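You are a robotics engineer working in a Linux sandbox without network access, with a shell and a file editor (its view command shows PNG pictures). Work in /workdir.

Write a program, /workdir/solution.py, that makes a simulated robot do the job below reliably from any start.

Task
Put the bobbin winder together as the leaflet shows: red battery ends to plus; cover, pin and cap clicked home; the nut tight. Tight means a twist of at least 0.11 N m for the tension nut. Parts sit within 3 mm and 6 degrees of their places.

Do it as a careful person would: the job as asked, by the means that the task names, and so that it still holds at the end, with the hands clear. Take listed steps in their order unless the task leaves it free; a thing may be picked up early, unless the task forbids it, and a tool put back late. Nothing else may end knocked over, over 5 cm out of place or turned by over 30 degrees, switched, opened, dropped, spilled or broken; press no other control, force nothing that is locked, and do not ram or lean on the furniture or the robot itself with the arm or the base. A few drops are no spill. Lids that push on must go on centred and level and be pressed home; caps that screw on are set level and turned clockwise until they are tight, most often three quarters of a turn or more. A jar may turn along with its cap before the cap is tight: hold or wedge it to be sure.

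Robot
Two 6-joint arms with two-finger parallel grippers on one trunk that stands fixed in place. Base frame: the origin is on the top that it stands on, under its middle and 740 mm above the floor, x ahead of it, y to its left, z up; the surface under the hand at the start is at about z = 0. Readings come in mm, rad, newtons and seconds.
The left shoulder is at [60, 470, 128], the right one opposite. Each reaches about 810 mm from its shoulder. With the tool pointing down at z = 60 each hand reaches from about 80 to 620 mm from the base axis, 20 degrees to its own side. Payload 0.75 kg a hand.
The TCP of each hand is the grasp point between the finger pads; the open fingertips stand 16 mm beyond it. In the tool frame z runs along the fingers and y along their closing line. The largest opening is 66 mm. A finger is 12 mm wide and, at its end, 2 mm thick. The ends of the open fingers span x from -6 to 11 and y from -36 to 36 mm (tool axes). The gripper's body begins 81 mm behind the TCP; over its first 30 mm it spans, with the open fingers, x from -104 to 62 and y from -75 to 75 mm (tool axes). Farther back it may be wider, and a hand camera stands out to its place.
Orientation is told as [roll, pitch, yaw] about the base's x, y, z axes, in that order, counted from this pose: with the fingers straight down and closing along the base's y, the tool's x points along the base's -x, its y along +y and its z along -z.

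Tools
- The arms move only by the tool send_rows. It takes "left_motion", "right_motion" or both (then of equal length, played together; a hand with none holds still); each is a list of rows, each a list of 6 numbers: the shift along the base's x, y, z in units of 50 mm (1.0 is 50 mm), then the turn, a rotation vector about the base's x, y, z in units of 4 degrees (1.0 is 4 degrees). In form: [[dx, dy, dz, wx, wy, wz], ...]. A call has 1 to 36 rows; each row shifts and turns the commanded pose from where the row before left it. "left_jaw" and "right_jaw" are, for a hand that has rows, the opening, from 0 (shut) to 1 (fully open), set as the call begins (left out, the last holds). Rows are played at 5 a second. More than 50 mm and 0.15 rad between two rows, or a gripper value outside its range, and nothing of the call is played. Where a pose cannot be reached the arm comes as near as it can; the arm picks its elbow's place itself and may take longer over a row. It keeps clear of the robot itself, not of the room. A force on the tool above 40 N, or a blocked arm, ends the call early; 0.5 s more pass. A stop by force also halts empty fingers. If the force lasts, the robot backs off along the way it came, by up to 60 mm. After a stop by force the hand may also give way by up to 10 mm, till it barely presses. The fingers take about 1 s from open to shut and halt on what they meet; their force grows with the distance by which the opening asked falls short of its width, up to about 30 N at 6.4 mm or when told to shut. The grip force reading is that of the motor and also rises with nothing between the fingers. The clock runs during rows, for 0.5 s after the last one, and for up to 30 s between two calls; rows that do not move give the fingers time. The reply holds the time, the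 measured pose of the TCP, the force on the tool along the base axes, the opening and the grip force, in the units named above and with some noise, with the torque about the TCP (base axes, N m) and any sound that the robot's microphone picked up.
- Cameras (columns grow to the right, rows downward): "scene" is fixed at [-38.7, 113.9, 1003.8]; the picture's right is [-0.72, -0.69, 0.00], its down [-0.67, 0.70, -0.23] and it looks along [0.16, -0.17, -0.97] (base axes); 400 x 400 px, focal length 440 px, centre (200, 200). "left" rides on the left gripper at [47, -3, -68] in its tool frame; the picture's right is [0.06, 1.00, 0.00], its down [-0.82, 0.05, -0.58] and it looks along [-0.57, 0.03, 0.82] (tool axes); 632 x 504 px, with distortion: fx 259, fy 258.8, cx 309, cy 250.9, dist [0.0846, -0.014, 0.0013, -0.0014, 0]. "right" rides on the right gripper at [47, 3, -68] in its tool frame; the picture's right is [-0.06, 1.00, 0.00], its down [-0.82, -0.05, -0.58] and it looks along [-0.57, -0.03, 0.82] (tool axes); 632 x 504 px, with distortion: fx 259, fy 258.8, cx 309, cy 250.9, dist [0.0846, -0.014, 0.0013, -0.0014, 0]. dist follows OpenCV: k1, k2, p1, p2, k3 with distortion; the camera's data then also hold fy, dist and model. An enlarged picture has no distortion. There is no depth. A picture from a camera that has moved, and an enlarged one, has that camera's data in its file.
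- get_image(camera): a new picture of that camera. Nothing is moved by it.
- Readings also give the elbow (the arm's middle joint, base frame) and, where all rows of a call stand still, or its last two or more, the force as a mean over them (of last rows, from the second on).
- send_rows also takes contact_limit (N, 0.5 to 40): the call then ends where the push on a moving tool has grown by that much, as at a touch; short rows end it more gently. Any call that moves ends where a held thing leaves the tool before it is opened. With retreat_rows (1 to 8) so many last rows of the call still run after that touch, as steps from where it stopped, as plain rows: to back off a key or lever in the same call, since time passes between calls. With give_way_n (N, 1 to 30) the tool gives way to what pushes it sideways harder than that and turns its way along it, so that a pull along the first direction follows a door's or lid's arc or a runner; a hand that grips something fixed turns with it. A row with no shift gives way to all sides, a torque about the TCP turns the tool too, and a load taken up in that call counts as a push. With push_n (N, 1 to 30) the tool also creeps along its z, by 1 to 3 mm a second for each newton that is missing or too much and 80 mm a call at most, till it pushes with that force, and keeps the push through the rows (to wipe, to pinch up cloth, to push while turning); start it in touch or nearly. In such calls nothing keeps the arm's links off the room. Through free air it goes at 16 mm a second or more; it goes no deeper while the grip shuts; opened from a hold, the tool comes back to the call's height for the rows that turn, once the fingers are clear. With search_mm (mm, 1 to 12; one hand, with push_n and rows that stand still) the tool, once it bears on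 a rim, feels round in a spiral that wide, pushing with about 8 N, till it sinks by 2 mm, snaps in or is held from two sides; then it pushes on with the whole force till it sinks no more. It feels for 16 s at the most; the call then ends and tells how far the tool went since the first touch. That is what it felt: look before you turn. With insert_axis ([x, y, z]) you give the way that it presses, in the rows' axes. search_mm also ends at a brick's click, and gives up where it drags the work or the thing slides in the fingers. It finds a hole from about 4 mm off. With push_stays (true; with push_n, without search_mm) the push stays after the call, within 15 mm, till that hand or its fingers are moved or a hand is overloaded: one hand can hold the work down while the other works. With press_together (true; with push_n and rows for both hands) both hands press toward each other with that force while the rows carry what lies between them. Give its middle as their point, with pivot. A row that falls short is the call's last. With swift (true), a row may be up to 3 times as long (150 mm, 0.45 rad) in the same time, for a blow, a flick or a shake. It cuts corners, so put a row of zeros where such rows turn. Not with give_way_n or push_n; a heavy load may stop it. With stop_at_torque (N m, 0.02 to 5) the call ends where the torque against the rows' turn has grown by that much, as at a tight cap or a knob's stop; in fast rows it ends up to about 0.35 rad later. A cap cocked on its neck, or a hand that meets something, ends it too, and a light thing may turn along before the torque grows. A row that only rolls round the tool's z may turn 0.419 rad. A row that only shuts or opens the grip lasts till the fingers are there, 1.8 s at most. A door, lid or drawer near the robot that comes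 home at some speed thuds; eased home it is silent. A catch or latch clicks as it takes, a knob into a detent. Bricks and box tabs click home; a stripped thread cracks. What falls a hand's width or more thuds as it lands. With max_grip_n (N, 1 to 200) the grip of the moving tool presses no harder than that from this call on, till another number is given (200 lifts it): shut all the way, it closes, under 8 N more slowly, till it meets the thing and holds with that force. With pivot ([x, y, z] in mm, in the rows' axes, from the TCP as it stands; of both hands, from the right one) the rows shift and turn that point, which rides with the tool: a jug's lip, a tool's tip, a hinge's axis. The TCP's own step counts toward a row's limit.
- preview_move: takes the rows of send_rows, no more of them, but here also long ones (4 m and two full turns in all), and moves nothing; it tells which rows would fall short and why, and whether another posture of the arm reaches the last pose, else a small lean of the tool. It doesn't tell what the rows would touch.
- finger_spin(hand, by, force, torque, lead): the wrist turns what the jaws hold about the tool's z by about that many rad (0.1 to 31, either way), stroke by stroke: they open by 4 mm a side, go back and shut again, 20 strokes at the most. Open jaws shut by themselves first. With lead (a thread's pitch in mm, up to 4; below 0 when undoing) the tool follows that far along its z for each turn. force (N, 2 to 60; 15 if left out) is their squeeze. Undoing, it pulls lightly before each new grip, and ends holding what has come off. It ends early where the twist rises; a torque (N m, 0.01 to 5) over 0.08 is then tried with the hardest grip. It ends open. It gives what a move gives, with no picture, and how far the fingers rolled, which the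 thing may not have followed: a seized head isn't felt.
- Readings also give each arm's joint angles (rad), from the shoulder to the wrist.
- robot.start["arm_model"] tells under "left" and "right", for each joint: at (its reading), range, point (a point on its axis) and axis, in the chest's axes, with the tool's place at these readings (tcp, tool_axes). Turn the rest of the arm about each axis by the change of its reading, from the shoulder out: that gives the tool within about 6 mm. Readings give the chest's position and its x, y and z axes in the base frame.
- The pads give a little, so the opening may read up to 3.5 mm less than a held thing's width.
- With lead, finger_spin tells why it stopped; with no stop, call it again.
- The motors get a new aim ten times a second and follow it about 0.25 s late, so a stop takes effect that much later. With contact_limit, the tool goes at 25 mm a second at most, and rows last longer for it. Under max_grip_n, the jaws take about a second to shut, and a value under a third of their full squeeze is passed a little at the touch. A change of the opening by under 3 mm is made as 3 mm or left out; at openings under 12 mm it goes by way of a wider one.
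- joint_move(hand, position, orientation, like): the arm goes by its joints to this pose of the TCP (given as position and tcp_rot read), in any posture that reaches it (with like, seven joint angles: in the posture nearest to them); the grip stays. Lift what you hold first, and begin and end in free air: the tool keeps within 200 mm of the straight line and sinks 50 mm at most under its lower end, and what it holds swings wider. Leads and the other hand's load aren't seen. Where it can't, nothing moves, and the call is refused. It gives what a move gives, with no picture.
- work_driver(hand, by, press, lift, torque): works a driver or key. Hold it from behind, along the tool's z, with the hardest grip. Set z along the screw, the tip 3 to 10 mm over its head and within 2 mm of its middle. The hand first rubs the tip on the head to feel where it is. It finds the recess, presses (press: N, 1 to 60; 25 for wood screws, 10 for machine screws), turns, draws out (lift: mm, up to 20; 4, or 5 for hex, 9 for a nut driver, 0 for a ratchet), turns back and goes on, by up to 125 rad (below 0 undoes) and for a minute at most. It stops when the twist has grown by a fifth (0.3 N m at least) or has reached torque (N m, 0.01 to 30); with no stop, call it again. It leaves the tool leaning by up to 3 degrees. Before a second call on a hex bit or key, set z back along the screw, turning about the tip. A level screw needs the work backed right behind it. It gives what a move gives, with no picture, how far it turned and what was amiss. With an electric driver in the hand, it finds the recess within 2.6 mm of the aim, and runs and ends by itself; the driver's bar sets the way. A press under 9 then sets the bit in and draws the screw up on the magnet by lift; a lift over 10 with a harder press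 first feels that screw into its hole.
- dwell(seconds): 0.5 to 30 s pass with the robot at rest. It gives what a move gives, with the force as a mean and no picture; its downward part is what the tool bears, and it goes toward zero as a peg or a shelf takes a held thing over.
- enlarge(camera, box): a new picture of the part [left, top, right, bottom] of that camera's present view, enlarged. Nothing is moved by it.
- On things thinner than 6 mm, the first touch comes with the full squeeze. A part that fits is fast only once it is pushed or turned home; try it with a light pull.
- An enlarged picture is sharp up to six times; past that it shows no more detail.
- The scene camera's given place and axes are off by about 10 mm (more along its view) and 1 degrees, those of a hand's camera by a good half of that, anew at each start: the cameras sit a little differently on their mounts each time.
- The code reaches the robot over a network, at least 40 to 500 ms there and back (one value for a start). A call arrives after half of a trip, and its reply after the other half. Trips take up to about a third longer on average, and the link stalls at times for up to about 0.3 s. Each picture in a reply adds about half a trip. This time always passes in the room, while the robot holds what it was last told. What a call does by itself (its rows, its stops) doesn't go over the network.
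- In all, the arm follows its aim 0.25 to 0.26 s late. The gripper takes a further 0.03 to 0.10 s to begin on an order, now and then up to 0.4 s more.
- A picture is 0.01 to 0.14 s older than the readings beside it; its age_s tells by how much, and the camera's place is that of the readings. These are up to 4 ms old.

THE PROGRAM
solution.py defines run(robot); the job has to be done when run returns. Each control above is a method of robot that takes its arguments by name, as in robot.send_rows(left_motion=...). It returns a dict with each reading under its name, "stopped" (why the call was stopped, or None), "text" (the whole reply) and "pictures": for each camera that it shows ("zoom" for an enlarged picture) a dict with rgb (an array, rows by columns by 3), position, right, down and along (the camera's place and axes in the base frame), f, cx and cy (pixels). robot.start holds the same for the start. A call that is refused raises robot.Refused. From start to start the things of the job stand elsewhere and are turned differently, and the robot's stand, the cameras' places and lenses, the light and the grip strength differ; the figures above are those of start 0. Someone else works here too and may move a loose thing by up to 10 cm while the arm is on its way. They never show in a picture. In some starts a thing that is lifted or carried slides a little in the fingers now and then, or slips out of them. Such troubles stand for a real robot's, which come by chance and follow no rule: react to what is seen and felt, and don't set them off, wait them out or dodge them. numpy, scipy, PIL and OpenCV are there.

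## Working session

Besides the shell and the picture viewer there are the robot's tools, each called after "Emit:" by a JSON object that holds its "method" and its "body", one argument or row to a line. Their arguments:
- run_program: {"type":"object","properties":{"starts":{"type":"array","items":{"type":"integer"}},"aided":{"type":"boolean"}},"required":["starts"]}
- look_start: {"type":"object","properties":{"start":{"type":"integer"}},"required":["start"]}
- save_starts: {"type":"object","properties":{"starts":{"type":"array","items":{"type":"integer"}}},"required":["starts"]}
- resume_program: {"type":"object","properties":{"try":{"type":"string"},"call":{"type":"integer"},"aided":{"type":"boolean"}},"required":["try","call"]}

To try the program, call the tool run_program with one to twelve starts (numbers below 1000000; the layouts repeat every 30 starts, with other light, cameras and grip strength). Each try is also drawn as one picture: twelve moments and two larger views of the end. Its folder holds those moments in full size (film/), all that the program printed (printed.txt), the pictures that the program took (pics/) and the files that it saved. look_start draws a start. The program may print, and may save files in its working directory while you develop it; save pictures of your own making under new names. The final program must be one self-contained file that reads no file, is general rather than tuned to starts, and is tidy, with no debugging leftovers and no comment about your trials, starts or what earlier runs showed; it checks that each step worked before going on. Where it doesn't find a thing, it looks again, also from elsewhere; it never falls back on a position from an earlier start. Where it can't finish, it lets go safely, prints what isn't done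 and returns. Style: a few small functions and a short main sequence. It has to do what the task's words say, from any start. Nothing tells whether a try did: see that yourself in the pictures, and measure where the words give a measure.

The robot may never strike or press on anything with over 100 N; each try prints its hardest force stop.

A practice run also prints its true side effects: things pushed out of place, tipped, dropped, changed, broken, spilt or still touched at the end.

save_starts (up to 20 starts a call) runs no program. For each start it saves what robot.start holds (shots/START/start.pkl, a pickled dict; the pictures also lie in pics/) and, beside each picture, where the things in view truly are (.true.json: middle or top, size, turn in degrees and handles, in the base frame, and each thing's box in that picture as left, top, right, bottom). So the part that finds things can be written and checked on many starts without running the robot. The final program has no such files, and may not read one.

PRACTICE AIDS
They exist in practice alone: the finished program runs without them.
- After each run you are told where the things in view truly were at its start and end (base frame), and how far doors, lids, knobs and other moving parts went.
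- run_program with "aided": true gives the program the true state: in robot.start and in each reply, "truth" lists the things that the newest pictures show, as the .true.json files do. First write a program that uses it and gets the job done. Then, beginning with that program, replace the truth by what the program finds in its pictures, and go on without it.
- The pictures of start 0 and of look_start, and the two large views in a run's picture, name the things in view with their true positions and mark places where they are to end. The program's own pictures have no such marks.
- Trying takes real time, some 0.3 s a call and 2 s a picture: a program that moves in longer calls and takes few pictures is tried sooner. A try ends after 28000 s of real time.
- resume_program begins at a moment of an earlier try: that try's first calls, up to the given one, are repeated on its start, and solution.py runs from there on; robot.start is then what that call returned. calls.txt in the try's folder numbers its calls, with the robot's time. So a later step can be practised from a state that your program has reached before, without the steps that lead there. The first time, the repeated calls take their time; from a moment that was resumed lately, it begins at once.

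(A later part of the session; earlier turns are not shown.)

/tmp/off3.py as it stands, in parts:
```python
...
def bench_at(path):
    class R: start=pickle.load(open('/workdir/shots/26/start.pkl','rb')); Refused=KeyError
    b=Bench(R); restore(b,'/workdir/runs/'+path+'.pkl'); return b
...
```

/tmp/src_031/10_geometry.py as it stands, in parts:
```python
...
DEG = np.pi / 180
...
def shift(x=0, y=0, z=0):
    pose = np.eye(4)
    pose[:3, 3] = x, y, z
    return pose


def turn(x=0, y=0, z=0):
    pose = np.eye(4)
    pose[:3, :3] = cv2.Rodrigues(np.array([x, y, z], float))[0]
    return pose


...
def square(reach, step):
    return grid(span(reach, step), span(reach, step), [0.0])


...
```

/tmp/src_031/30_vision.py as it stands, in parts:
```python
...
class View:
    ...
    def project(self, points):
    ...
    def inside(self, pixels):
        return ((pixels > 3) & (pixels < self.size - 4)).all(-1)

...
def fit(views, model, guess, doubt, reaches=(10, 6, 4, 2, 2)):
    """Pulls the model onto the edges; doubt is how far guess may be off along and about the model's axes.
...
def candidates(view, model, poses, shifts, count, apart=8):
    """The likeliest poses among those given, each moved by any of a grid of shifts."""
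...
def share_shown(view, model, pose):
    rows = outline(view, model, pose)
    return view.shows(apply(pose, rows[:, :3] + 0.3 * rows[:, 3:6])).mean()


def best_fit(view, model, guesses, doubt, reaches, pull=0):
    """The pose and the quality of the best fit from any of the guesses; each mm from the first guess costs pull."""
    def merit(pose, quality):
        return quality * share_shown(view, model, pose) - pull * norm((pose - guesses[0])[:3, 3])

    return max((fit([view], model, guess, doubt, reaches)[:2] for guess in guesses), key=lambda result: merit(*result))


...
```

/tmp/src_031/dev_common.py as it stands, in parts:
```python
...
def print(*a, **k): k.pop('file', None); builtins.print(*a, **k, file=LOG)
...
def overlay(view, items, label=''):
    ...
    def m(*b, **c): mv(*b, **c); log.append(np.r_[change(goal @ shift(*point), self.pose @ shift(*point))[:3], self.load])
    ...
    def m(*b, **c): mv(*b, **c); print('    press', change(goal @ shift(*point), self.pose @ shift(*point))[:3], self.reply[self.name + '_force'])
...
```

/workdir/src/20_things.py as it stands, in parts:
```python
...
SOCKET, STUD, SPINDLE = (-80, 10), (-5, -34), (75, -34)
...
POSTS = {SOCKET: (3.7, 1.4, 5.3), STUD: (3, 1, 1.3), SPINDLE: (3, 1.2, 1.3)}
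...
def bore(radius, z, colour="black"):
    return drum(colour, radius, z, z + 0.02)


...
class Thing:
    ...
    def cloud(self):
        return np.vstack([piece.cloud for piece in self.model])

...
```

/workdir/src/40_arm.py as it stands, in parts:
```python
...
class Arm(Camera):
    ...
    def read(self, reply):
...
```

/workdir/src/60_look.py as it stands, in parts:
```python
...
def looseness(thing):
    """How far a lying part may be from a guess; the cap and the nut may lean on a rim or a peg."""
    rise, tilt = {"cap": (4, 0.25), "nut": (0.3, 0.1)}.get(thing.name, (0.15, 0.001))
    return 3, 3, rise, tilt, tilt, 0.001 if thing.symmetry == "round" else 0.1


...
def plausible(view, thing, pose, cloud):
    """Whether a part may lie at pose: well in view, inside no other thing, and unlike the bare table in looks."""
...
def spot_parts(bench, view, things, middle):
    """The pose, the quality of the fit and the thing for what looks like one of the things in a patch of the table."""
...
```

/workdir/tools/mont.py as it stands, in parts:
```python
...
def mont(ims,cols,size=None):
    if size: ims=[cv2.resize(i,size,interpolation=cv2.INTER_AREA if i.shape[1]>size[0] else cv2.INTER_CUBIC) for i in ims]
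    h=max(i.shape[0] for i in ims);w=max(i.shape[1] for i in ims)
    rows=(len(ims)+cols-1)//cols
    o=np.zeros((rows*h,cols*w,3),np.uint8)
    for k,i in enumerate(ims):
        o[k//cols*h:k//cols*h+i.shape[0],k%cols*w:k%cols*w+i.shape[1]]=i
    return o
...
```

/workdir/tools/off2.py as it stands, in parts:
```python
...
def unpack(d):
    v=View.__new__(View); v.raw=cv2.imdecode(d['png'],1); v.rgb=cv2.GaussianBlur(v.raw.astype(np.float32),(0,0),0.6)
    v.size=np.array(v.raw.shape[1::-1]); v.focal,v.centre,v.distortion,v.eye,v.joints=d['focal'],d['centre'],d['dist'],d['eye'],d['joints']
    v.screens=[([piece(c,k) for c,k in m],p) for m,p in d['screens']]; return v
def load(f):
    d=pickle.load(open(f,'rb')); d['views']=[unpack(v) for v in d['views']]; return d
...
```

```bash
cd /workdir; cat src/80_handle.py; cat src/dev_common.py src/dev_full.py src/dev_t2.py; cat tools/off2.py tools/off3.py tools/build.sh
```

```text
# ---------------------------------------------------------------- taking and setting down

SAFE_HEIGHT, TIGHT = 205, 0.11
# How often a part is offered to its seat before it is gripped anew; a disc soon tilts, and the pin is hard to put down.
TRIES = {"first disc": 1, "second disc": 1, "pin": 4}
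# Where to try next, along the tool's x and y, when a part lands on the rim of its seat.
PROBES = 1.3 * np.array([(0, 0), (-1, 0), (1, 0), (0, -1), (0, 1), (-2, 0), (2, 0), (-1, -1), (1, 1), (1, -1), (-1, 1)])


def gripped(arm):
    return -4.5 < arm.width - arm.held.width_in(inv(arm.grip)) < 2.5


def let_go(arm, rise):
    thing, arm.held = arm.held, None
    thing.pose = arm.pose @ arm.grip
    opening = max(thing.width_in(inv(arm.grip)), arm.width) + ROOM
    for _ in range(3):
        with suppress(Setback):
            arm.rest(5, opening)
            break
    arm.rise(rise)


def look_again(bench, arm, thing):
    """Makes sure of a part's place just before the grip; a pin that stands in the spool is known by the spool."""
    spool, noted = bench.things["spool"], thing.pose
    nested = thing.name == "pin" and spool.pose is not None and norm((spool.pose - noted)[:2, 3]) < 8
    mark = spool if nested else thing
    if not measure(bench, arm, mark):
        raise bench.lose(mark, "is not where it was")
    thing.pose = shift(*(mark.pose - thing.pose)[:3, 3]) @ thing.pose
    if norm((thing.pose - noted)[:2, 3]) > 10:
        raise Setback(f"the {thing.name} has moved")


def take(bench, thing, plan):
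    """Picks the thing up as planned."""
    cost, arm, approach, opening, hold, fitting = plan
    if cost == np.inf:
        raise Setback(f"no grip on the {thing.name}")
    park(bench, bench.left if arm is bench.right else bench.right)
    clear = thing.height - thing.bite + thing.depth + 3
    travel(bench, arm, shift(z=clear + 14) @ thing.pose @ approach, min(OPEN, opening + 16))
    look_again(bench, arm, thing)
    goal = thing.pose @ approach
    arm.move(shift(z=clear + 9) @ goal, opening=opening)
    arm.settle(shift(z=clear + 9) @ goal, (0, 0, TIP_Z), 1.2)
    on_floor = apply(goal, fingertips(0))[:, 2].min() < bench.floor(goal[None, :3, 3])[0] + 1.5
    arm.lower(goal, (0, 0, TIP_Z), (clear + 1, 2, 0, -1.5, -3, -4.5)[:6 if on_floor else 3], clear, 3.5)
    arm.rest(6, 0, max_grip_n=thing.squeeze)
    miss = change(arm.pose, goal)[:3] @ arm.pose[:3, :3]
    arm.held, arm.grip = thing, shift(miss[0], 0, miss[2]) @ inv(hold)
    arm.tries = TRIES.get(thing.name, 2) if fitting else 0
    if not gripped(arm):
        let_go(arm, clear + 15)
        raise bench.lose(thing, "was not caught")
    arm.rise(70 if thing.name == "pin" else 30)


def carry(bench, arm, places, rise):
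    """Brings the held part to rise above the best of places and measures it in the hand; returns that place."""
    cost, place = best_likeness(bench, arm, arm.held, inv(arm.grip), places, rise)
    if cost == np.inf:
        raise Setback(f"the {arm.held.name} cannot be brought there as it is held")
    hovers = [shift(z=rise + extra) @ place @ inv(arm.grip) for extra in (25, 12, 0)]
    travel(bench, arm, next(pose for pose in hovers if arm.solve(pose, 0.5) is not None))
    if not (gripped(arm) and measure_held(bench, arm)) and arm.tries:
        raise Setback(f"the {arm.held.name} sits badly in the hand")
    return place


def insert(bench, arm, place, lead, high, low=-7):
    """Lowers the held part past the rim, lead above place, till it stops less than high above place, or reaches low."""
    def height():
        return (arm.pose @ arm.grip - place)[2, 3]

    stops = np.r_[lead + np.array([4, 0.5, -0.8, -2, -3.3, -5]), np.arange(lead - 8, 12, -7), 10, 7, 4, 1.5, -1, -3, -5, -7]
    stops = np.r_[stops[stops > low], low]
    forces = np.where((stops > lead - 9) & (arm.held.name != "pin"), 3.8, 7)
    for probe in 0.7 * PROBES[:, ::-1] if arm.held.name == "cover" else PROBES:
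        tip, tool = arm.grip[:3, 3], place @ inv(arm.grip)
        goal = shift(*apply(turn(z=yaw_of(tool)), (*probe, 0))) @ tool
        arm.move(shift(z=lead + 11) @ goal, 4)
        arm.settle(shift(z=lead + 11) @ goal, tip)
        borne = arm.lower(goal, tip, stops, lead + 3, forces)
        if high <= height() < lead - 12:
            # Well past the rim and yet too high: the part may have slid down in the fingers.
            measure_held(bench, arm)
        if height() < high:
            return borne or low > 0
        arm.rise(lead + 8 - height())
    return False


def set_down(bench, arm):
    """Sets the held part down where the left arm can take it well."""
    thing = arm.held
    places = cheapest((cost + best_likeness(bench, arm, thing, inv(arm.grip), places, 30)[0], places)
                      for cost, places in relay_places(bench, thing))
    thing.aside = False
    if not places:
        raise Setback(f"no room to set the {thing.name} down")
    place = carry(bench, arm, places, 15)
    arm.move(shift(z=20) @ place @ inv(arm.grip))
    arm.lower(place @ inv(arm.grip), arm.grip[:3, 3], (12, 4, *np.arange(1, -8, -1.5)), 3, 4)
    let_go(arm, thing.height + 20)
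    thing.pose = levelled(thing.pose, place[2, 3])


def stand_in_spool(bench, arm):
    """The pin would hardly stand by itself, so it is put down in the spool."""
    pin, spool = arm.held, bench.things["spool"]
    require([spool])
    place = inv(spool.pose) @ carry(bench, arm, likenesses(pin, spool.pose), 72)
    arm.move(shift(z=72) @ spool.pose @ place @ inv(arm.grip))
    if not measure(bench, arm, spool, 10):
        raise bench.lose(spool, "is not where it was")
    if not insert(bench, arm, spool.pose @ place, spool.height, 20, 2):
        raise Setback("the pin does not go into the spool")
    let_go(arm, 40)
    pin.pose = spool.pose


def take_for_relay(bench, thing):
    """Picks the thing up to bring it nearer, or else a part that is in its way."""
    spool = bench.things["spool"]
    if thing.name == "pin" and any(plan_grip(bench, arm, thing, None, 0).cost < np.inf for arm in bench.arms):
        require([spool])
        plan = min((plan_grip(bench, arm, thing, likenesses(thing, spool.pose), 72) for arm in bench.arms), key=lambda p: p.cost)
        ready = max(plan_fit(bench, spool).cost, plan.cost) < 6 + 2 * bench.variety
        return take(bench, thing, plan) if ready else take_for_relay(bench, spool)
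    if plan := plan_relay(bench, thing):
        return take(bench, thing, plan)
    if other := obstacle(bench, thing):
        for other.aside in True, False:
            if plan := plan_relay(bench, other):
                return take(bench, other, plan)
    raise bench.lose(thing, "cannot be gripped where it seems to be")


# ---------------------------------------------------------------- fitting

def tighten(arm):
    """Turns the held nut on in small steps till it is well past tight or the fingers slip; tells if it is tight."""
    torques = []
    while len(torques) < 40 and not (len(torques) > 5 and np.mean(torques[-6:]) > TIGHT + 0.08):
        arm.roll(arm.aim[5] + 0.035)
        torques.append(arm.torque)
    return np.mean(torques[-6 if len(torques) < 40 else -16:]) > TIGHT + 0.03


def screw(arm):
    """Runs the held nut down stroke by stroke and tightens it."""
    def regrip(angle):
        arm.send([arm.aim] * 4, arm.held.width + 7)
        arm.roll(angle)
        arm.send([arm.aim] * 5, 0, max_grip_n=200)

    for _ in range(14):
        if not arm.roll(2.9, stop_at_torque=0.08):
            arm.rest()
            regrip(min(arm.aim[5], 1))
            if tighten(arm):
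                return
        regrip(-2.9)
    raise Setback("the nut does not get tight")


def press_on_top(arm, part, place):
    """Presses the part with the shut fingertips, as near to its middle as the arm reaches."""
    tips = PAD_X, 0, TIP_Z
    along = apply(inv(place) @ arm.pose, tips)[0]
    goals = [shift(*apply(place, (share * along, 0, part.height)) - apply(arm.pose, tips)) @ arm.pose for share in (0, 0.5, 1)]
    goal = next((goal for goal in goals if arm.solve(goal, 0.5) is not None), goals[-1])
    arm.move(shift(z=14) @ goal, opening=0)
    arm.settle(shift(z=14) @ goal, tips)
    arm.lower(goal, tips, (9, 6, 3, 0, -3), 8)
    arm.press(goal, tips, 32)
    arm.rise(25)


def click_home(arm, place):
    """Presses the held part till it clicks; where the fingers slide on it, their tips press on its top."""
    part = arm.held
    arm.rest(5, 0, max_grip_n=200)
    arm.press(place @ inv(arm.grip), arm.grip[:3, 3], 28)
    if not arm.heard and part.name != "cap":
        let_go(arm, part.height - part.bite + part.depth + 20)
        press_on_top(arm, part, place)
    if not arm.heard:
        raise Setback(f"the {part.name} did not click")


def take_aim(bench, arm, seat):
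    """Measures where the held part has to go; over a post the hand first steps aside to let the camera see its top."""
    (point, lead, _), body = SEATS[arm.held.name], bench.body
    hover, threaded = shift(z=lead + 16) @ body.pose @ seat @ inv(arm.grip), point[2] > DECK
    aside = shift(*apply(turn(z=yaw_of(hover)), (-8 - arm.held.corners[:, 0].max(), 0, 0))) @ hover
    roomy = threaded and arm.solve(aside, 0.5) is not None and bench.clearance(arm, aside, bench.cloud()) > 5
    arm.move(aside if roomy else hover)
    measure_body(bench, arm, point)
    return shift(*measure_post(bench, arm, point[:2], point[2] + lead) if threaded else ()) @ body.pose @ seat


def check_seat(bench, arm, part):
    """Looks whether the part is in its seat; the body may have slid while the part was fastened."""
    if part.name in SCREWED or not measure(bench, arm, part, 4, 0.2):
        measure_body(bench, arm, part.seat[:3, 3])
        if not measure(bench, arm, part, 4, 0.2):
            part.seat = None
            raise bench.lose(part, "is not in its seat")


def fit_part(bench, arm):
    """Brings the held part to its seat, lowers it there and fastens it."""
    part = arm.held
    _, lead, high = SEATS[part.name]
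    try:
        seat = inv(bench.body.pose) @ carry(bench, arm, seats(bench, part), lead + 15)
    finally:
        arm.tries -= 1
    place, arm.heard = take_aim(bench, arm, seat), ""
    # The fingertips reach below the second disc, and must stop short of the first.
    low = max(1, 1.5 - apply(inv(arm.grip), (0, 0, TIP_Z))[2]) if part.name == "second disc" else -7
    if not insert(bench, arm, place, lead, high, low):
        raise Setback(f"the {part.name} does not go into its seat")
    try:
        if part.name in CLICKED:
            click_home(arm, place)
        if part.name in SCREWED:
            screw(arm)
        part.seat = seat
    finally:
        if arm.held:
            let_go(arm, lead + 25)
    part.pose = place
    check_seat(bench, arm, part)


def look_in_seat(bench, arm, part):
    """Looks whether a part that has left the fingers fell into its seat, where it may still need fastening."""
    point, _, high = SEATS[part.name]
    measure_body(bench, arm, point)
    place = bench.body.pose @ shift(*point)
    view = snap(bench, arm, part, surroundings(part, place, 9))
    guesses = [shift(z=height) @ place for height in (0, -4, 4, 8)]
    pose, quality = best_fit(view, part.model, guesses, (0.7, 0.7, 3, 0.01, 0.01, 0.01), (5, 3, 2))
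    if quality > 0.45 and -3.2 < (pose - place)[2, 3] < high + 2:
        part.pose, part.seat = pose, None if part.name in CLICKED + SCREWED else shift(*point)


def check_grip(bench, arm):
    """Opens a hand that has lost its part, as it may have shut on a post instead."""
    part = arm.held
    with suppress(Setback):
        arm.rest(4)
    if arm.width < part.width_in(inv(arm.grip)) - 4.5:
        point, lead, _ = SEATS[part.name]
        let_go(arm, max(0, point[2] + lead + 25 - (arm.pose @ arm.grip)[2, 3]))
        over_seat = bench.body.pose is not None and norm((part.pose - bench.body.pose @ shift(*point))[:2, 3]) < 40
        print(f"Trying again: {bench.lose(part, 'has slipped out')}.")
        if over_seat:
            look_in_seat(bench, arm, part)


def drag_body(bench, arm):
    """Pulls the body by its stud toward the middle of the arm's reach."""
    body, cloud = bench.body, bench.cloud(bench.body, *[part for part in bench.parts if part.seat is not None])
    home = np.arctan2(*np.subtract((220, 300), apply(body.pose, (*STUD, 0))[1::-1]))
    ways = [turn(z=home + a)[:3, 0] for a in (0, 0.4, -0.4, 0.8, -0.8)]
    way = max(ways, key=lambda way: min(20, body.model[0].gap(apply(inv(shift(*40 * way) @ body.pose), cloud)).min()))
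    bite = (*STUD, max([46] + [p.seat[2, 3] + p.height for p in bench.parts if p.seat is not None and SEATS[p.name][0][:2] == STUD]) + 4)
    grips = [turn(z=home) @ turn(y=lean * DEG) @ turn(z=side * np.pi / 2) @ DOWN @ shift(-PAD_X, 0, -TIP_Z)
             for lean in (0, 8, 16, 24, -12) for side in (-1, 1)]
    cost, best = best_pose(bench, arm, [shift(*apply(body.pose, bite)) @ grip for grip in grips], bench.cloud(body), 30, 60)
    if cost == np.inf:
        raise Setback("the body is out of reach")
    travel(bench, arm, shift(*apply(body.pose, (*STUD, 105))) @ grips[best], 30)
    measure_body(bench, arm, (*STUD, DECK))
    goal = shift(*apply(body.pose, bite)) @ grips[best]
    arm.move(shift(z=95 - bite[2]) @ goal)
    arm.lower(goal, (0, 0, TIP_Z), (87 - bite[2], 5, 0), 86 - bite[2])
    arm.rest(5, 0, max_grip_n=200)
    try:
        bench.variety += 1
        bench.put(body, None)
        arm.move(shift(*45 * way) @ arm.pose, 2.5)
    finally:
        arm.rest(2)
        arm.rest(5, 30)
        arm.rise(SAFE_HEIGHT - arm.pose[2, 3])


# ================================================================ dev only
import pickle, time, sys, traceback, collections, builtins
np.set_printoptions(precision=2, suppress=True, linewidth=200)
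SHOT = [0]; NOW = [0]; CALLS = [0]
LOG = open('log.txt', 'w', buffering=1)
def print(*a, **k): k.pop('file', None); builtins.print(*a, **k, file=LOG)
say = builtins.print
def N(v): return '(' + ','.join(f'{x:.1f}'.replace('-0.0', '0').replace('.0', '') for x in v) + ')'
def pack(v): return dict(png=cv2.imencode('.png', v.raw)[1], focal=v.focal, centre=v.centre, dist=v.distortion, eye=v.eye, joints=getattr(v, 'joints', None), screens=[([(p.colour, p.corners) for p in m], pose) for m, pose in v.screens])
def overlay(view, items, label=''):
    im = np.ascontiguousarray(view.raw[..., ::-1]).copy()
    im = (255 * (im / 255.) ** .8).astype(np.uint8)
    for model, pose, col in items:
        rows = outline(view, model, pose, 5)
        P = apply(pose, rows[:, :3]); ok = view.shows(P)
        for u in view.project(P[ok]): cv2.circle(im, tuple(np.round(u * 8).astype(int)), 5, col, -1, cv2.LINE_AA, 3)
    cv2.putText(im, label, (5, 18), 0, .55, (0, 255, 255), 1, cv2.LINE_AA)
    return im
_vi = View.__init__
def vi(self, picture): _vi(self, picture); self.raw = np.asarray(picture['rgb'])
View.__init__ = vi
FITS = []
_fit = fit
def fit(views, model, guess, doubt, *a, **k):
    r = _fit(views, model, guess, doubt, *a, **k); FITS.append((views, model, guess, r)); return r
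_bf = best_fit
def best_fit(view, model, guesses, *a, **k):
    r = _bf(view, model, guesses, *a, **k); FITS.append(([view], model, guesses[0], (*r, None))); return r
def traced(name):
    f = globals()[name]
    def g(*a, **k):
        before = [x.pose for x in a if isinstance(x, Thing)] or [a[0].body.pose if isinstance(a[0], Bench) else None]; FITS.clear(); t = time.process_time()
        cam = [x for x in a if isinstance(x, Camera)]; cam = cam[0] if cam else a[0].scene; held = cam.held
        try: return f(*a, **k)
        finally: log_fit(a, before, cam, held)
    def log_fit(a, before, cam, held):
        if FITS:
            views, model, guess, (pose, q, H) = FITS[-1]
            th = [x for x in a if isinstance(x, Thing)]
            th = th[0].name if th else held.name if name == 'measure_held' else ''
            if name in ('measure', 'measure_body'): guess = before[0]
            SHOT[0] += 1; d = change(np.eye(4), inv(guess) @ pose); d[3:] /= DEG
            print(f'  [{SHOT[0]:03d}] {name} {cam.name[0]} {th} q={q:.2f} s={share_shown(views[-1], model, pose):.1f} at {N(pose[:3, 3])} tilt {np.degrees(np.arccos(min(1, pose[2, 2]))):.1f} d={N(d)}')
            pickle.dump(dict(kind=name, thing=th, arm=cam.name, views=[pack(v) for v in views], guess=guess, pose=pose, q=q, tool=getattr(cam, 'pose', None), before=before, marks=[(t.name, t.pose) for t in a[0].things.values()] if isinstance(a[0], Bench) else None), open(f'f{SHOT[0]:03d}.pkl', 'wb'))
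            cv2.imwrite(f'f{SHOT[0]:03d}.jpg', overlay(views[-1], [(model, pose, (255, 0, 255))], f'{SHOT[0]} {name} {th} {q:.2f}'))
    globals()[name] = g
for n in ('calibrate_camera', 'calibrate_scene', 'sight', 'measure', 'measure_held', 'measure_body', 'measure_post'): traced(n)
_snap = snap; TILE = [0]
def snap(bench, camera, thing, around=None):
    v = _snap(bench, camera, thing, around)
    if thing is None:
        TILE[0] += 1; pickle.dump(dict(view=pack(v), around=around, cam=camera.name, marks=[(t.name, t.pose) for t in bench.things.values()]), open(f't{TILE[0]:03d}.pkl', 'wb'))
    return v
def noted(name, show=lambda a, r: ''):
    f = globals()[name]
    def g(*a, **k):
        r = f(*a, **k); print(f'{name}', *[x.name for x in a if isinstance(x, (Thing, Camera))], show(a, r), f't={NOW[0]:.0f} cpu={time.process_time():.0f} call={CALLS[0]}'); return r
    globals()[name] = g
def where(ths): return [(t.name, None if t.pose is None else t.pose[:3, 3].round().tolist()) for t in ths]
noted('search_large', lambda a, r: where(a[2])); noted('search_small', lambda a, r: where(a[2])); noted('calibrate_arms', lambda a, r: (r, round(calibrate_joints(a[0]), 1) if a[0].sightings else 0))
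noted('set_down'); noted('drag_body'); noted('install'); noted('survey')
_take = take
def take(bench, thing, plan):
    if plan.approach is not None: print('take', 'fit' if plan.fitting else 'relay', plan.arm.name, thing.name, round(plan.cost, 1), 'lean', round(np.degrees(np.arccos(min(1, -(thing.pose @ plan.approach)[2, 2])))), f't={NOW[0]:.0f} cpu={time.process_time():.0f}')
    return _take(bench, thing, plan)
_read = Arm.read
def read(self, reply):
    _read(self, reply); NOW[0] = reply['time_s']
    extra = [l for l in reply.get('text', '').split('\n') if not l.startswith(('left', 'right', 'chest', 'time_s', 'stops so far')) or 'short' in l]
    if extra and reply is not self.robot.start: print('    !', self.name[0], round(reply['time_s']), CALLS[0], extra)
Arm.read = read
NAMES = {'body': 'winder body', 'tray': 'tray', 'leaflet': 'leaflet', 'cover': 'cover', 'spool': 'thread', 'cap': 'cap', 'spring': 'spring', 'nut': 'nut', 'rest': 'rest', 'pin': 'pin', 'bobbin': 'large bobbin'}
def truth_of(robot, name, k=0):
    t = [t for t in robot.start.get('truth', []) if name in t['name']]
    return t[k] if len(t) > k else None
def compare(bench, robot):
    o = []
    for n, tn in NAMES.items():
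        t, th = truth_of(robot, tn), bench.things[n]
        if th.pose is None: o.append(f'{n} LOST')
        elif t:
            d = apply(th.pose, (0, 0, th.height / 2)) - t['centre'] - (*(bench.tray.pose[:2, 3] - truth_of(robot, 'tray')['centre'][:2]), 0)
            if norm(d) > 9: o.append(f'{n} {d.round()}')
    return o
def state(bench):
    return dict(things={n: (t.pose, t.seat) for n, t in bench.things.items()}, eye=bench.scene.plain.eye, extra={k: v for k, v in vars(bench).items() if isinstance(v, (np.ndarray, int, float))},
                arms=[(a.errors, a.mount, a.told_mount, a.aim, a.joints, a.held and a.held.name, a.grip, a.tries) for a in (bench.left, bench.right)])
def checkpoint(bench): pickle.dump(state(bench), open(f's{CALLS[0]:04d}.pkl', 'wb'))
def restore(bench, path):
    s = pickle.load(open(path, 'rb')); bench.scene.plain.eye = s['eye']; vars(bench).update(s['extra'])
    for n, (p, seat) in s['things'].items(): bench.things[n].pose, bench.things[n].seat = p, seat
    for a, v in zip((bench.left, bench.right), s['arms']):
        a.errors, a.mount, a.told_mount, a.aim, a.joints, h, a.grip, a.tries = v; a.held = h and bench.things[h]
def saving(name):
    f = globals()[name]
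    def g(bench, *a, **k): checkpoint(bench); print(f'-- {name}', *[x.name for x in a if isinstance(x, Thing)], 'call', CALLS[0], f't={NOW[0]:.0f}'); return f(bench, *a, **k)
    globals()[name] = g
for n in ('advance',): saving(n)
_lower = Arm.lower
def lower(self, goal, point, *a, **k):
    log = []; mv = self.send
    def m(*b, **c): mv(*b, **c); log.append(np.r_[change(goal @ shift(*point), self.pose @ shift(*point))[:3], self.load])
    self.send = m
    try: r = _lower(self, goal, point, *a, **k)
    finally:
        del self.send
        print('    lower', self.name[0], ' '.join(f'({l[0]:.1f},{l[1]:.1f},{l[2]:.1f}|{l[3]:.0f})' for l in log))
    return r
Arm.lower = lower
_press = Arm.press
def press(self, goal, point, *a, **k):
    mv = self.send
    def m(*b, **c): mv(*b, **c); print('    press', change(goal @ shift(*point), self.pose @ shift(*point))[:3], self.reply[self.name + '_force'])
    self.send = m
    try: return _press(self, goal, point, *a, **k)
    finally: del self.send
Arm.press = press
_roll = Arm.roll
def roll(self, angle, *a, **k):
    r = _roll(self, angle, *a, **k); print(f'    roll {self.joints[5]:.2f} z={(self.pose @ self.grip)[2, 3]:.1f} tq={self.torque:.2f} w={self.width}', r); return r
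Arm.roll = roll
_gr = gripped
def gripped(arm):
    print('    width', arm.width, arm.held.width, arm.reply[arm.name + '_grip_force']); return _gr(arm)
_Si = Setback.__init__
SAID = []
def si(self, *a):
    _Si(self, *a); print('SETBACK', *a)
    if a not in SAID[-2:] and 'was stopped' not in a[0]: say(f'{NOW[0]:.0f}s c{CALLS[0]}', *a)
    SAID.append(a)
Setback.__init__ = si
LIMIT = [5400]; SPENT = collections.Counter(); COUNT = collections.Counter()
class Timed:
    def __init__(self, robot): self._r = robot; self.t0 = time.time()
    def __getattr__(self, n):
        f = getattr(self._r, n)
        if n in ('start', 'Refused'): return f
        def g(**k):
            t = time.time(); CALLS[0] += 1
            if t - self.t0 > LIMIT[0]: raise TimeoutError
            try: return f(**k)
            finally: SPENT[n] += time.time() - t; COUNT[n] += 1
        return g
    def report(self): print('  real', round(time.time() - self.t0), 'cpu', round(time.process_time()), 'sim', NOW[0], {k: (COUNT[k], round(v)) for k, v in SPENT.items()})

_run = run
def run(robot):
    robot = Timed(robot)
    try: _run(robot)
    except Exception as e:
        print(traceback.format_exc()); say('failed', repr(e))
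    robot.report()

KEYS = {(186, 194): 0, (270, 117): 1, (256, 173): 2, (157, 205): 3, (224, 136): 4, (305, 211): 5, (227, 104): 6, (145, 189): 7, (190, 206): 8, (160, 220): 9, (253, 167): 10, (219, 117): 11, (236, 201): 12, (184, 179): 13, (115, 215): 14, (143, 203): 15, (208, 194): 16, (267, 165): 17, (231, 109): 18, (192, 147): 19, (217, 148): 20, (179, 196): 21, (186, 193): 22, (208, 211): 23, (165, 171): 24, (189, 139): 25, (236, 162): 26, (154, 189): 27, (266, 176): 28, (162, 147): 29}
def run(robot):
    robot = Timed(robot); bench = Bench(robot); names = list(SEATS)
    c = truth_of(robot, 'winder body')['centre'][:2]; key = KEYS[min(KEYS, key=lambda k: norm(np.subtract(k, c)))]
    todo = {14: names[:3], 21: names[:3], 17: names[3:7], 2: names[3:7]}.get(key, names[7:])
    try:
        survey(bench)
        for name in todo:
            install(bench, bench.things[name]); robot.report()
        back_off(bench); park_both(bench)
    except Exception as e:
        print(traceback.format_exc()); say('failed', repr(e))
"""offline helpers: loads the core source and saved fits"""
import glob,pickle,sys,numpy as np,cv2
src=''.join(open(f).read() for f in sorted(glob.glob('/workdir/src/[0-9]*.py')))
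exec(src,globals())
np.set_printoptions(precision=2,suppress=True,linewidth=200)
TH=make_things(); _P={}
def piece(c,k):
    key=(c,k.tobytes())
    if key not in _P: _P[key]=Piece(c,k)
    return _P[key]
def unpack(d):
    v=View.__new__(View); v.raw=cv2.imdecode(d['png'],1); v.rgb=cv2.GaussianBlur(v.raw.astype(np.float32),(0,0),0.6)
    v.size=np.array(v.raw.shape[1::-1]); v.focal,v.centre,v.distortion,v.eye,v.joints=d['focal'],d['centre'],d['dist'],d['eye'],d['joints']
    v.screens=[([piece(c,k) for c,k in m],p) for m,p in d['screens']]; return v
def load(f):
    d=pickle.load(open(f,'rb')); d['views']=[unpack(v) for v in d['views']]; return d
def overlay(view,items,label='',hide=True):
    im=np.ascontiguousarray(view.raw[...,::-1]).copy(); im=(255*(im/255.)**.8).astype(np.uint8)
    for model,pose,col in items:
        rows=outline(view,model,pose,5); P=apply(pose,rows[:,:3]); ok=view.shows(P) if hide else view.inside(view.project(P))
        for u in view.project(P[ok]): cv2.circle(im,tuple(np.round(u*8).astype(int)),6,col,-1,cv2.LINE_AA,3)
    cv2.putText(im,label,(5,18),0,.55,(0,255,255),1,cv2.LINE_AA); return im
sys.path.insert(0,'/workdir/tools'); from mont import mont
exec(open('/workdir/tools/off2.py').read())
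import time
def restore(bench, path):
    s = pickle.load(open(path, 'rb')); bench.scene.plain.eye = s['eye']; vars(bench).update(s['extra'])
    for n, (p, seat) in s['things'].items(): bench.things[n].pose, bench.things[n].seat = p, seat
    for a, v in zip((bench.left, bench.right), s['arms']):
        a.errors, a.mount, a.told_mount, a.aim, a.joints, h, a.grip, a.tries = v; a.held = h and bench.things[h]
def bench_at(path):
    class R: start=pickle.load(open('/workdir/shots/26/start.pkl','rb')); Refused=KeyError
    b=Bench(R); restore(b,'/workdir/runs/'+path+'.pkl'); return b
def show(th,p):
    if p is None or p.approach is None: return None
    T=th.pose@p.approach; return p.arm.name,round(p.cost,1),T[:3,3].round(),T[:3,2],round(p.opening),p.arm.solve(T)
#!/bin/bash
# build.sh [dev tail]: joins src/[0-9]*.py (and the dev files) into solution.py
cd /workdir
if [ -n "$1" ]; then cat src/[0-9]*.py src/dev_common.py src/dev_$1.py > solution.py; else cat src/[0-9]*.py > solution.py; fi
python -m py_compile solution.py && wc -l solution.py
```

```bash
cd /workdir; grep -n -A14 "take fit left spring" runs/032_start70/log.txt | cut -c1-330 | head -40; echo; cat /tmp/h16.py; echo; cat /tmp/p6.py; echo; tail -5 runs/032_start64/printed.txt; ls runs/032_start64 | grep -v "^[fts][0-9]"
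```

```text
209:take fit left spring 2.4 lean 0 t=848 cpu=83
210-  [084] measure l spring q=0.67 s=1.0 at (281.5,25.6,0) tilt 0.0 d=(-1.2,2.9,0,0,0,0)
211-    lower l (-0.3,0.9,13.3|1) (0.0,-0.3,0.7|1) (0.4,-1.2,0.2|1)
212-    width 12.5 12.6 13.2
213--- advance spring call 582 t=868
214-    width 12.5 12.6 12.7
215-  [085] measure_held l spring q=0.77 s=0.8 at (265.6,137.2,122.3) tilt 0.5 d=(0.2,0,0,0.1,-0.3,0)
216-  [086] measure_body l  q=0.89 s=0.1 at (248.6,165.8,0.9) tilt 0.2 d=(-0.1,-0.4,0.5,-0.1,0.1,0)
217-  [087] measure_post l  q=0.84 s=1.0 at (266.4,136,85) tilt 0.2 d=(-0.5,-0.3,0,0,0,0)
218-    lower l (-0.5,0.5,33.8|2) (0.3,-0.6,30.9|3) (-0.1,0.1,29.2|3) (-0.1,0.2,28.9|2) (-0.5,0.4,26.4|2) (0.1,0.1,25.0|3) (0.3,-0.1,22.1|3) (-0.1,0.5,15.8|4) (0.7,-0.6,10.0|2) (0.2,-0.3,6.7|2) (0.2,0.4,4.1|2) (0.4,0.4,1.5|2) (0.1,0.1,-0.8|2) (0.3,0.2,-2.3|6) (0.6,-0.2,-2.4|8) (0.8,-0.5,-3.7|8)
219-SETBACK the spring does not go into its seat
220-Trying again: the spring does not go into its seat.
221--- advance spring call 613 t=907
222-    width 12.5 12.6 13.4
223-  [088] measure_held l spring q=0.72 s=0.8 at (268.7,136.7,124.1) tilt 0.2 d=(0.5,0.2,-0.2,0,-0.2,0)

exec(open('/workdir/tools/off2.py').read())
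R=[]
def peaks(v,model,top,S,n,gap,apart):
    sc=sweep(v,model,top,S,gap); gs=[]
    for _ in range(n):
        b=sc.argmax(); gs.append(shift(*S[b])@top); sc[norm(S-S[b],axis=1)<apart]=-1
    return gs
for f in sorted(glob.glob('/workdir/runs/029_start*/f*.pkl')+glob.glob('/workdir/runs/030_start*/f*.pkl')):
    d=pickle.load(open(f,'rb'))
    if d['kind']!='measure_post': continue
    v=unpack(d['views'][-1]); top=d['guess']; pin=top[2,3]>100; r,bev=POSTS[SOCKET] if pin else POSTS[STUD] if top[2,3]>70 else POSTS[SPINDLE]
    two=[bore(r,-bev,'metal'),bore(r-bev,0,'metal')]
    three=two+[drum('metal',r,-8,-bev-.05)]
    out=[]
    for model,reach,n in (two,8 if pin else 3,5),(three,6 if pin else 3,8),(two,5.2 if pin else 3,10):
        p,q=best_fit(v,model,[top]+peaks(v,model,top,square(reach,0.4),n,0.3,1.2),(1,1,.1,.01,.01,.001),(4,3,2),0.015)
        out.append((p,q))
    R.append((f[-11:-4],top,d['pose'],d['q'],out,v,two,pin))
pickle.dump([(r[0],r[1],r[2],r[3],r[4],r[7]) for r in R],open('/tmp/posts.pkl','wb'))
for k in range(3): print(k,np.percentile([r[4][k][1] for r in R],[0,5,25,50]))
ims=[]
for n,top,p0,q0,out,v,model,pin in R:
    P=np.array([p0[:2,3]]+[p[:2,3] for p,q in out])-top[:2,3]
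    if np.ptp(P[1:],axis=0).max()>0.5:
        print(n,pin,P.round(1).tolist(),round(q0,2),[round(q,2) for p,q in out])
        for p,q in out:
            c=v.project(top[:3,3]); h=50; k=200/(2*h)
            im=cv2.resize(cv2.getRectSubPix(np.ascontiguousarray((255*(v.raw[...,::-1]/255.)**.8).astype(np.uint8)),(2*h,2*h),(float(c[0]),float(c[1]))),(200,200),interpolation=cv2.INTER_CUBIC)
            for u in v.project(apply(p,outline(v,model,p,4)[:,:3])): cv2.circle(im,tuple(np.round(((u-c+h)*k-.5)*8).astype(int)),8,(255,0,255),-1,cv2.LINE_AA,3)
            cv2.putText(im,n+' %.2f'%q,(5,18),0,.5,(0,255,255),2); ims.append(im)
cv2.imwrite('/tmp/m.png',mont(ims,6))

exec(open('/workdir/tools/off3.py').read())
b=bench_at('031_start86/s0438'); ims=[]
for run,name,pos,yaw in (('031_start86','cover',(32,-150,0),95),('031_start72','nut',(228,-258,8),0)):
    th=b.things[name]; P=shift(*pos)@turn(z=yaw*DEG); seen=set()
    for f in sorted(glob.glob(f'/workdir/runs/{run}/t*.pkl')):
        d=pickle.load(open(f,'rb'))
        if d['around'] is None or dict(d['marks'])[name] is not None: continue
        mid=d['around'].mean(0)
        if np.abs(mid[:2]-pos[:2]).max()>93: continue
        if name=='nut' and int(f[-7:-4])<60: continue
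        v=unpack(d['view']); key=tuple(v.eye[:3,3].round(-1))
        if key in seen or not v.inside(v.project(P[:3,3])): continue
        seen.add(key)
        for k,p in d['marks']: b.things[k].pose=p
        p,q,_=fit([v],th.model,P,looseness(th),(8,5,3,2))
        found=[(pp[:2,3].round().tolist(),round(float(qq),2)) for pp,qq,t in spot_parts(b,v,[th],mid*(1,1,0))]
        print(f[-8:-4],d['cam'],'q',round(q,2),'shown',round(share_shown(v,th.model,p),2),'plaus',plausible(v,th,p,b.cloud()),found)
        ims.append(cv2.resize(overlay(v,[(th.model,p,(255,0,255))],f[-8:-4]),(380,320)))
cv2.imwrite('/tmp/m.png',mont(ims[:16],4))

387s c284 the second battery has slipped out
calls.txt
film
film.png
log.txt
pics
printed.txt
solution.py
```

```bash
cd /workdir; cat > /tmp/h17.py <<'E'
exec(open('/workdir/tools/off2.py').read())
for run in sorted(glob.glob('/workdir/runs/03[0-2]_start*')):
    rows=[]
    for f in sorted(glob.glob(run+'/f*.pkl')):
        d=pickle.load(open(f,'rb'))
        if d['kind']!='measure_post' or d['guess'][2,3]<100: continue
        body=dict(d['marks'])['body']
        rows.append('%s (%.1f,%.1f) %.2f'%(f[-7:-4],*(body[:3,:3].T@(d['pose']-d['guess'])[:3,3])[:2],d['q']))
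    print(run[-11:],' | '.join(rows))
E
python /tmp/h17.py
```

```text
030_start46 074 (-0.4,-0.8) 0.30 | 077 (1.0,-1.2) 0.47 | 082 (-1.8,3.7) 0.92 | 090 (-1.8,2.9) 0.76
030_start47 061 (-0.2,0.2) 0.89 | 066 (-1.1,1.0) 0.52 | 073 (-1.3,2.0) 0.71
030_start48 063 (-0.5,0.5) 0.89 | 068 (-3.2,3.0) 0.91 | 073 (-3.0,2.4) 0.75
030_start49 063 (0.8,-1.6) 0.72 | 068 (1.0,-1.9) 0.66 | 075 (1.7,-1.5) 0.46
030_start50 073 (-2.7,0.2) 0.62 | 078 (-3.0,1.0) 0.68 | 083 (-2.5,-0.3) 0.48
030_start51 061 (-0.2,-0.5) 0.79 | 066 (-1.5,1.1) 0.67 | 071 (-2.6,2.1) 0.97
030_start52 060 (-0.8,-0.3) 0.83 | 065 (0.5,2.0) 0.87 | 070 (-0.0,1.9) 0.62
030_start53 057 (1.3,0.3) 0.73 | 062 (1.4,1.8) 0.65 | 069 (1.4,2.1) 0.71
030_start54 062 (-0.6,1.2) 0.73 | 067 (-3.8,1.2) 0.63 | 072 (-3.2,0.7) 0.48
030_start55 061 (-1.3,0.3) 0.81 | 066 (-0.2,3.2) 0.68 | 076 (-0.0,3.4) 0.66
030_start56 
030_start57 062 (-0.1,1.6) 0.74 | 067 (0.9,3.4) 0.64 | 072 (1.5,2.5) 0.47
31_start116 065 (0.1,0.7) 0.83 | 070 (3.5,0.8) 0.92 | 075 (2.4,0.6) 0.73
031_start58 055 (-0.0,1.7) 0.94 | 060 (0.1,3.2) 0.89 | 067 (-0.1,3.2) 0.79
031_start59 059 (0.1,-1.5) 0.72 | 064 (0.0,0.0) 0.00 | 069 (0.0,0.0) 0.00
031_start60 060 (-0.5,-0.8) 0.84 | 065 (-1.7,-2.2) 0.68 | 072 (-2.0,-2.2) 0.73
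031_start61 064 (-0.6,-0.5) 0.96 | 069 (-0.9,-1.8) 0.77 | 074 (-0.9,-3.1) 0.68
031_start72 066 (-0.4,0.2) 0.96 | 071 (-1.2,-0.4) 0.79 | 076 (-2.7,-0.6) 0.78
031_start73 060 (-0.7,1.2) 0.90 | 065 (-1.4,2.6) 0.72 | 070 (-1.7,2.1) 0.61
031_start74 063 (-1.7,-0.9) 0.84 | 068 (0.0,0.0) 0.00 | 075 (0.0,0.0) 0.00
031_start76 061 (0.6,-0.0) 0.84 | 066 (0.1,1.4) 0.80
031_start80 061 (-2.0,-0.8) 1.00 | 066 (-3.4,-2.2) 0.97 | 071 (-2.3,-1.9) 0.83
031_start85 062 (-1.7,0.9) 0.63 | 067 (-1.1,3.3) 0.54 | 074 (-1.7,2.8) 0.85
031_start86 085 (0.0,0.6) 0.88 | 090 (2.6,0.1) 0.82 | 095 (2.2,0.7) 0.77
32_start106 062 (-0.9,-0.2) 0.93 | 067 (-1.5,1.3) 0.92 | 077 (-2.2,2.4) 0.90
032_start62 065 (2.1,-1.8) 0.84 | 070 (3.1,-2.4) 0.86 | 081 (2.0,-0.9) 0.68
032_start63 064 (-0.3,0.5) 0.82 | 069 (0.2,1.9) 0.69 | 074 (1.6,1.0) 0.66
032_start64 077 (-3.6,-0.9) 0.97 | 082 (0.0,0.0) 0.00 | 089 (-2.4,-1.4) 0.75
032_start65 057 (-0.1,0.4) 0.62 | 064 (1.3,2.1) 0.67 | 069 (0.9,2.6) 0.64
032_start66 063 (3.0,0.9) 0.91 | 068 (3.1,-0.2) 0.92 | 075 (2.3,-0.1) 0.72
032_start67 061 (-0.4,0.5) 0.88 | 066 (0.2,3.6) 0.83 | 071 (-0.3,-2.3) 0.61 | 074 (1.1,1.8) 0.62
032_start68 061 (-0.0,-1.5) 0.89 | 066 (0.3,-4.1) 0.82 | 071 (-0.1,-2.8) 0.66
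032_start69 
032_start70 058 (-0.7,-1.6) 0.88 | 063 (-0.9,-2.6) 0.71 | 070 (-0.7,-2.6) 0.74
032_start71 063 (0.8,1.1) 0.81 | 068 (-1.7,2.9) 0.62 | 073 (-0.8,2.3) 0.48
032_start75 062 (-1.0,1.0) 0.81 | 067 (2.8,1.8) 0.75 | 072 (1.9,1.2) 0.52
```

```bash
cd /workdir; cat > /tmp/h18.py <<'E'
exec(open('/workdir/tools/off2.py').read())
for run in sorted(glob.glob('/workdir/runs/03[0-2]_start*')):
    last=np.zeros(2)
    for f in sorted(glob.glob(run+'/f*.pkl')):
        d=pickle.load(open(f,'rb'))
        if d['kind']!='measure_post' or d['guess'][2,3]<100: continue
        v=unpack(d['views'][-1]); body=dict(d['marks'])['body']; top=body@shift(*SOCKET,134)
        r,bev,play=POSTS[SOCKET]; model=[bore(r,-bev,'metal'),bore(r-bev,0,'metal')]
        c=candidates(v,model,[top],square(play,.4),10,1.2)
        p0,q0=best_fit(v,model,[top,*c],(1,1,.1,.01,.01,.001),(4,3,2),0.015)
        o=[]
        for pull in 0.015,0.03:
            p,q=best_fit(v,model,[shift(*last)@top,*c],(1,1,.1,.01,.01,.001),(4,3,2),pull); o.append(((p-top)[:2,3],q))
        if max(norm(x[0]-(p0-top)[:2,3]) for x in o)>0.4: print(f[-20:],'last',last,'old',(p0-top)[:2,3],round(q0,2),[(x[0],round(x[1],2)) for x in o])
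        if q>.45: last=o[-1][0]
E
python /tmp/h18.py
```

```text
030_start57/f072.pkl last [ 2.8  -2.13] old [0.27 3.22] 0.56 [(array([ 1.72, -2.2 ]), np.float64(0.55)), (array([ 1.72, -2.2 ]), np.float64(0.55))]
031_start59/f064.pkl last [ 1.45 -0.3 ] old [0. 0.] 0 [(array([ 1.45, -0.3 ]), 0), (array([ 1.45, -0.3 ]), 0)]
031_start59/f069.pkl last [ 1.45 -0.3 ] old [0. 0.] 0 [(array([ 1.45, -0.3 ]), 0), (array([ 1.45, -0.3 ]), 0)]
031_start74/f068.pkl last [ 0.96 -1.63] old [0. 0.] 0 [(array([ 0.96, -1.63]), 0), (array([ 0.96, -1.63]), 0)]
031_start74/f075.pkl last [ 0.96 -1.63] old [0. 0.] 0 [(array([ 0.96, -1.63]), 0), (array([ 0.96, -1.63]), 0)]
032_start64/f082.pkl last [-3.04 -2.06] old [0. 0.] 0 [(array([-3.04, -2.06]), 0), (array([-3.04, -2.06]), 0)]
032_start67/f071.pkl last [ 3.5  -0.68] old [-2.23  0.66] 0.61 [(array([ 3.1 , -0.37]), np.float64(0.6)), (array([ 3.1 , -0.37]), np.float64(0.6))]
```

```bash
cd /workdir; grep -n "search_small\|nut" runs/032_start71/log.txt | cut -c1-200 | head -50; cat > /tmp/p7.py <<'E'
exec(open('/workdir/tools/off3.py').read())
b=bench_at('031_start86/s0438'); ims=[]
for run,name,pos,yaw in (('032_start71','nut',(251,-204,8),0),):
    th=b.things[name]; P=shift(*pos)@turn(z=yaw*DEG); seen=set()
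    for f in sorted(glob.glob(f'/workdir/runs/{run}/t*.pkl')):
        d=pickle.load(open(f,'rb'))
        if d['around'] is None or dict(d['marks'])[name] is not None: continue
        mid=d['around'].mean(0)
        if np.abs(mid[:2]-pos[:2]).max()>93: continue
        v=unpack(d['view']); key=tuple(v.eye[:3,3].round(-1))
        if key in seen or not v.inside(v.project(P[:3,3])): continue
        seen.add(key)
        for k,p in d['marks']: b.things[k].pose=p
        p,q,_=fit([v],th.model,P,looseness(th),(8,5,3,2))
        found=[(pp[:2,3].round().tolist(),round(float(qq),2)) for pp,qq,t in spot_parts(b,v,[th],mid*(1,1,0))]
        print(f[-8:-4],d['cam'],'q',round(q,2),p[:3,3],'shown',round(share_shown(v,th.model,p),2),'plaus',plausible(v,th,p,b.cloud()),found)
        ims.append(cv2.resize(overlay(v,[(th.model,p,(255,0,255))],f[-8:-4]),(380,320)))
cv2.imwrite('/tmp/m.png',mont(ims[:12],4))
E
python /tmp/p7.py
```

```text
29:  [025] measure s nut q=0.22 s=1.0 at (291.4,-240.9,8) tilt 2.2 d=(3.9,-5.8,0,1.9,1.2,0)
35:  [031] measure s nut q=0.19 s=0.9 at (140.9,-186.6,8) tilt 4.0 d=(1.4,-0.9,0,-0.7,-2.7,0)
36:search_small scene [('first battery', [221.0, -104.0, 8.0]), ('second battery', [166.0, -110.0, 8.0]), ('cover', [186.0, -222.0, 8.0]), ('pin', [367.0, -279.0, 8.0]), ('rest', [352.0, -144.0, 15.0]
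37:  [032] measure r nut q=0.12 s=1.0 at (291.4,-241.4,8) tilt 2.4 d=(4.4,-5.8,0,2.3,-0.3,0)
38:search_small right [('nut', None)] t=183 cpu=65 call=107
39:search_small right [('nut', None)] t=197 cpu=66 call=117
40:search_small right [('nut', None)] t=212 cpu=67 call=126
41:search_small right [('nut', None)] t=221 cpu=68 call=137
42:  [033] measure l nut q=0.19 s=1.0 at (295.8,-239.7,8) tilt 5.8 d=(3.2,-1.3,0,2.5,-5.2,0)
43:search_small left [('nut', None)] t=236 cpu=71 call=161
44:search_small left [('nut', None)] t=254 cpu=73 call=173
45:search_small left [('nut', None)] t=266 cpu=74 call=186
46:search_small left [('nut', None)] t=283 cpu=75 call=193
47:  [034] measure s nut q=0.22 s=1.0 at (291.2,-241.1,8) tilt 1.1 d=(4.1,-6.1,0,0.7,0.9,0)
48:search_small scene [('nut', None)] t=289 cpu=77 call=216
245:  [094] measure s nut q=0.08 s=1.0 at (293.4,-237.8,8) tilt 1.9 d=(1.1,-3.5,0,-1.8,0.6,0)
246:search_small scene [('nut', None)] t=1243 cpu=136 call=772
247:  [095] measure r nut q=0.04 s=1.0 at (294.5,-235.3,8) tilt 0.3 d=(-1.3,-2,0,0.3,0.1,0)
248:  [096] measure r nut q=0.13 s=0.9 at (422.5,-224.6,0) tilt 8.3 d=(2.5,0,0,0.8,-9.2,0)
249:search_small right [('nut', None)] t=1260 cpu=138 call=791
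250:search_small right [('nut', None)] t=1275 cpu=140 call=801
251:search_small right [('nut', None)] t=1290 cpu=140 call=810
252:search_small right [('nut', None)] t=1298 cpu=142 call=821
253:  [097] measure l nut q=0.11 s=1.0 at (296.7,-239.2,8.1) tilt 6.9 d=(2.8,-0.3,0.1,-0.1,-6.9,0)
254:search_small left [('nut', None)] t=1314 cpu=145 call=845
255:search_small left [('nut', None)] t=1332 cpu=146 call=857
256:search_small left [('nut', None)] t=1344 cpu=148 call=870
257:search_small left [('nut', None)] t=1360 cpu=148 call=877
258:  [098] measure s nut q=0.08 s=1.0 at (293.4,-237.8,8) tilt 2.0 d=(1.1,-3.5,0,-1.9,0.6,0)
259:search_small scene [('nut', None)] t=1366 cpu=151 call=900
260:-- advance nut call 900 t=1366
261:SETBACK not found: nut
262:Trying again: not found: nut.
263:  [099] measure s nut q=0.08 s=1.0 at (293.4,-237.9,8) tilt 1.9 d=(1.1,-3.5,0,-1.9,0.6,0)
265:search_small scene [('nut', None), ('bobbin', [303.0, -287.0, 14.0])] t=1366 cpu=154 call=922
266:  [101] measure r nut q=0.04 s=1.0 at (294,-235.2,8) tilt 0.2 d=(-1.4,-2.6,0,-0.2,0.2,0)
267:  [102] measure r nut q=0.68 s=1.0 at (251.5,-204.1,8.1) tilt 4.0 d=(-0.5,-0.1,0.1,1.2,2.5,0)
268:search_small right [('nut', [252.0, -204.0, 8.0])] t=1397 cpu=156 call=941
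269:-- advance nut call 943 t=1412
270:take relay right nut 1.9 lean 4 t=1412 cpu=158
271:  [103] measure r nut q=0.71 s=1.0 at (251.2,-203,8.4) tilt 4.9 d=(-0.4,1.1,0.3,-0.2,1.8,0)
274:-- advance nut call 952 t=1428
276:  [104] measure_held r nut q=0.85 s=1.0 at (314.6,-0.1,40.7) tilt 0.1 d=(0.1,0,1.3,0,0.1,0)
279:-- advance nut call 961 t=1446
280:take fit left nut 1.9 lean 0 t=1446 cpu=159
281:  [105] measure l nut q=0.56 s=1.0 at (315.7,0.3,0.1) tilt 2.9 d=(0.9,1.4,0.1,-2.4,-1.6,0)
284:-- advance nut call 972 t=1468
286:  [106] measure_held l nut q=0.79 s=1.0 at (250.8,112.5,125.6) tilt 0.4 d=(0.2,0.1,1.9,0.1,0.2,0)
313:  [110] measure l nut q=0.76 s=1.0 at (250.3,114.3,68.4) tilt 6.5 d=(-0.1,0.8,0,6.1,2.5,0)
314:install nut  t=1588 cpu=162 call=1032
t009 scene q 0.78 [ 251.51 -204.33    8.  ] shown 1.0 plaus True [([246.0, -206.0], 0.34), ([140.0, -186.0], 0.48), ([152.0, -201.0], 0.3), ([151.0, -188.0], 0.28)]
t026 right q 0.95 [ 252.03 -204.21    8.02] shown 1.0 plaus True [([244.0, -209.0], 0.2), ([246.0, -198.0], 0.23), ([140.0, -192.0], 0.16)]
t066 left q 0.63 [ 251.97 -201.81    7.97] shown 0.69 plaus False [([252.0, -176.0], 0.2), ([261.0, -196.0], 0.16)]
t270 right q 0.86 [ 252.07 -204.47    8.02] shown 1.0 plaus True [([244.0, -210.0], 0.2), ([242.0, -202.0], 0.23), ([255.0, -215.0], 0.2), ([252.0, -204.0], 0.79)]
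```

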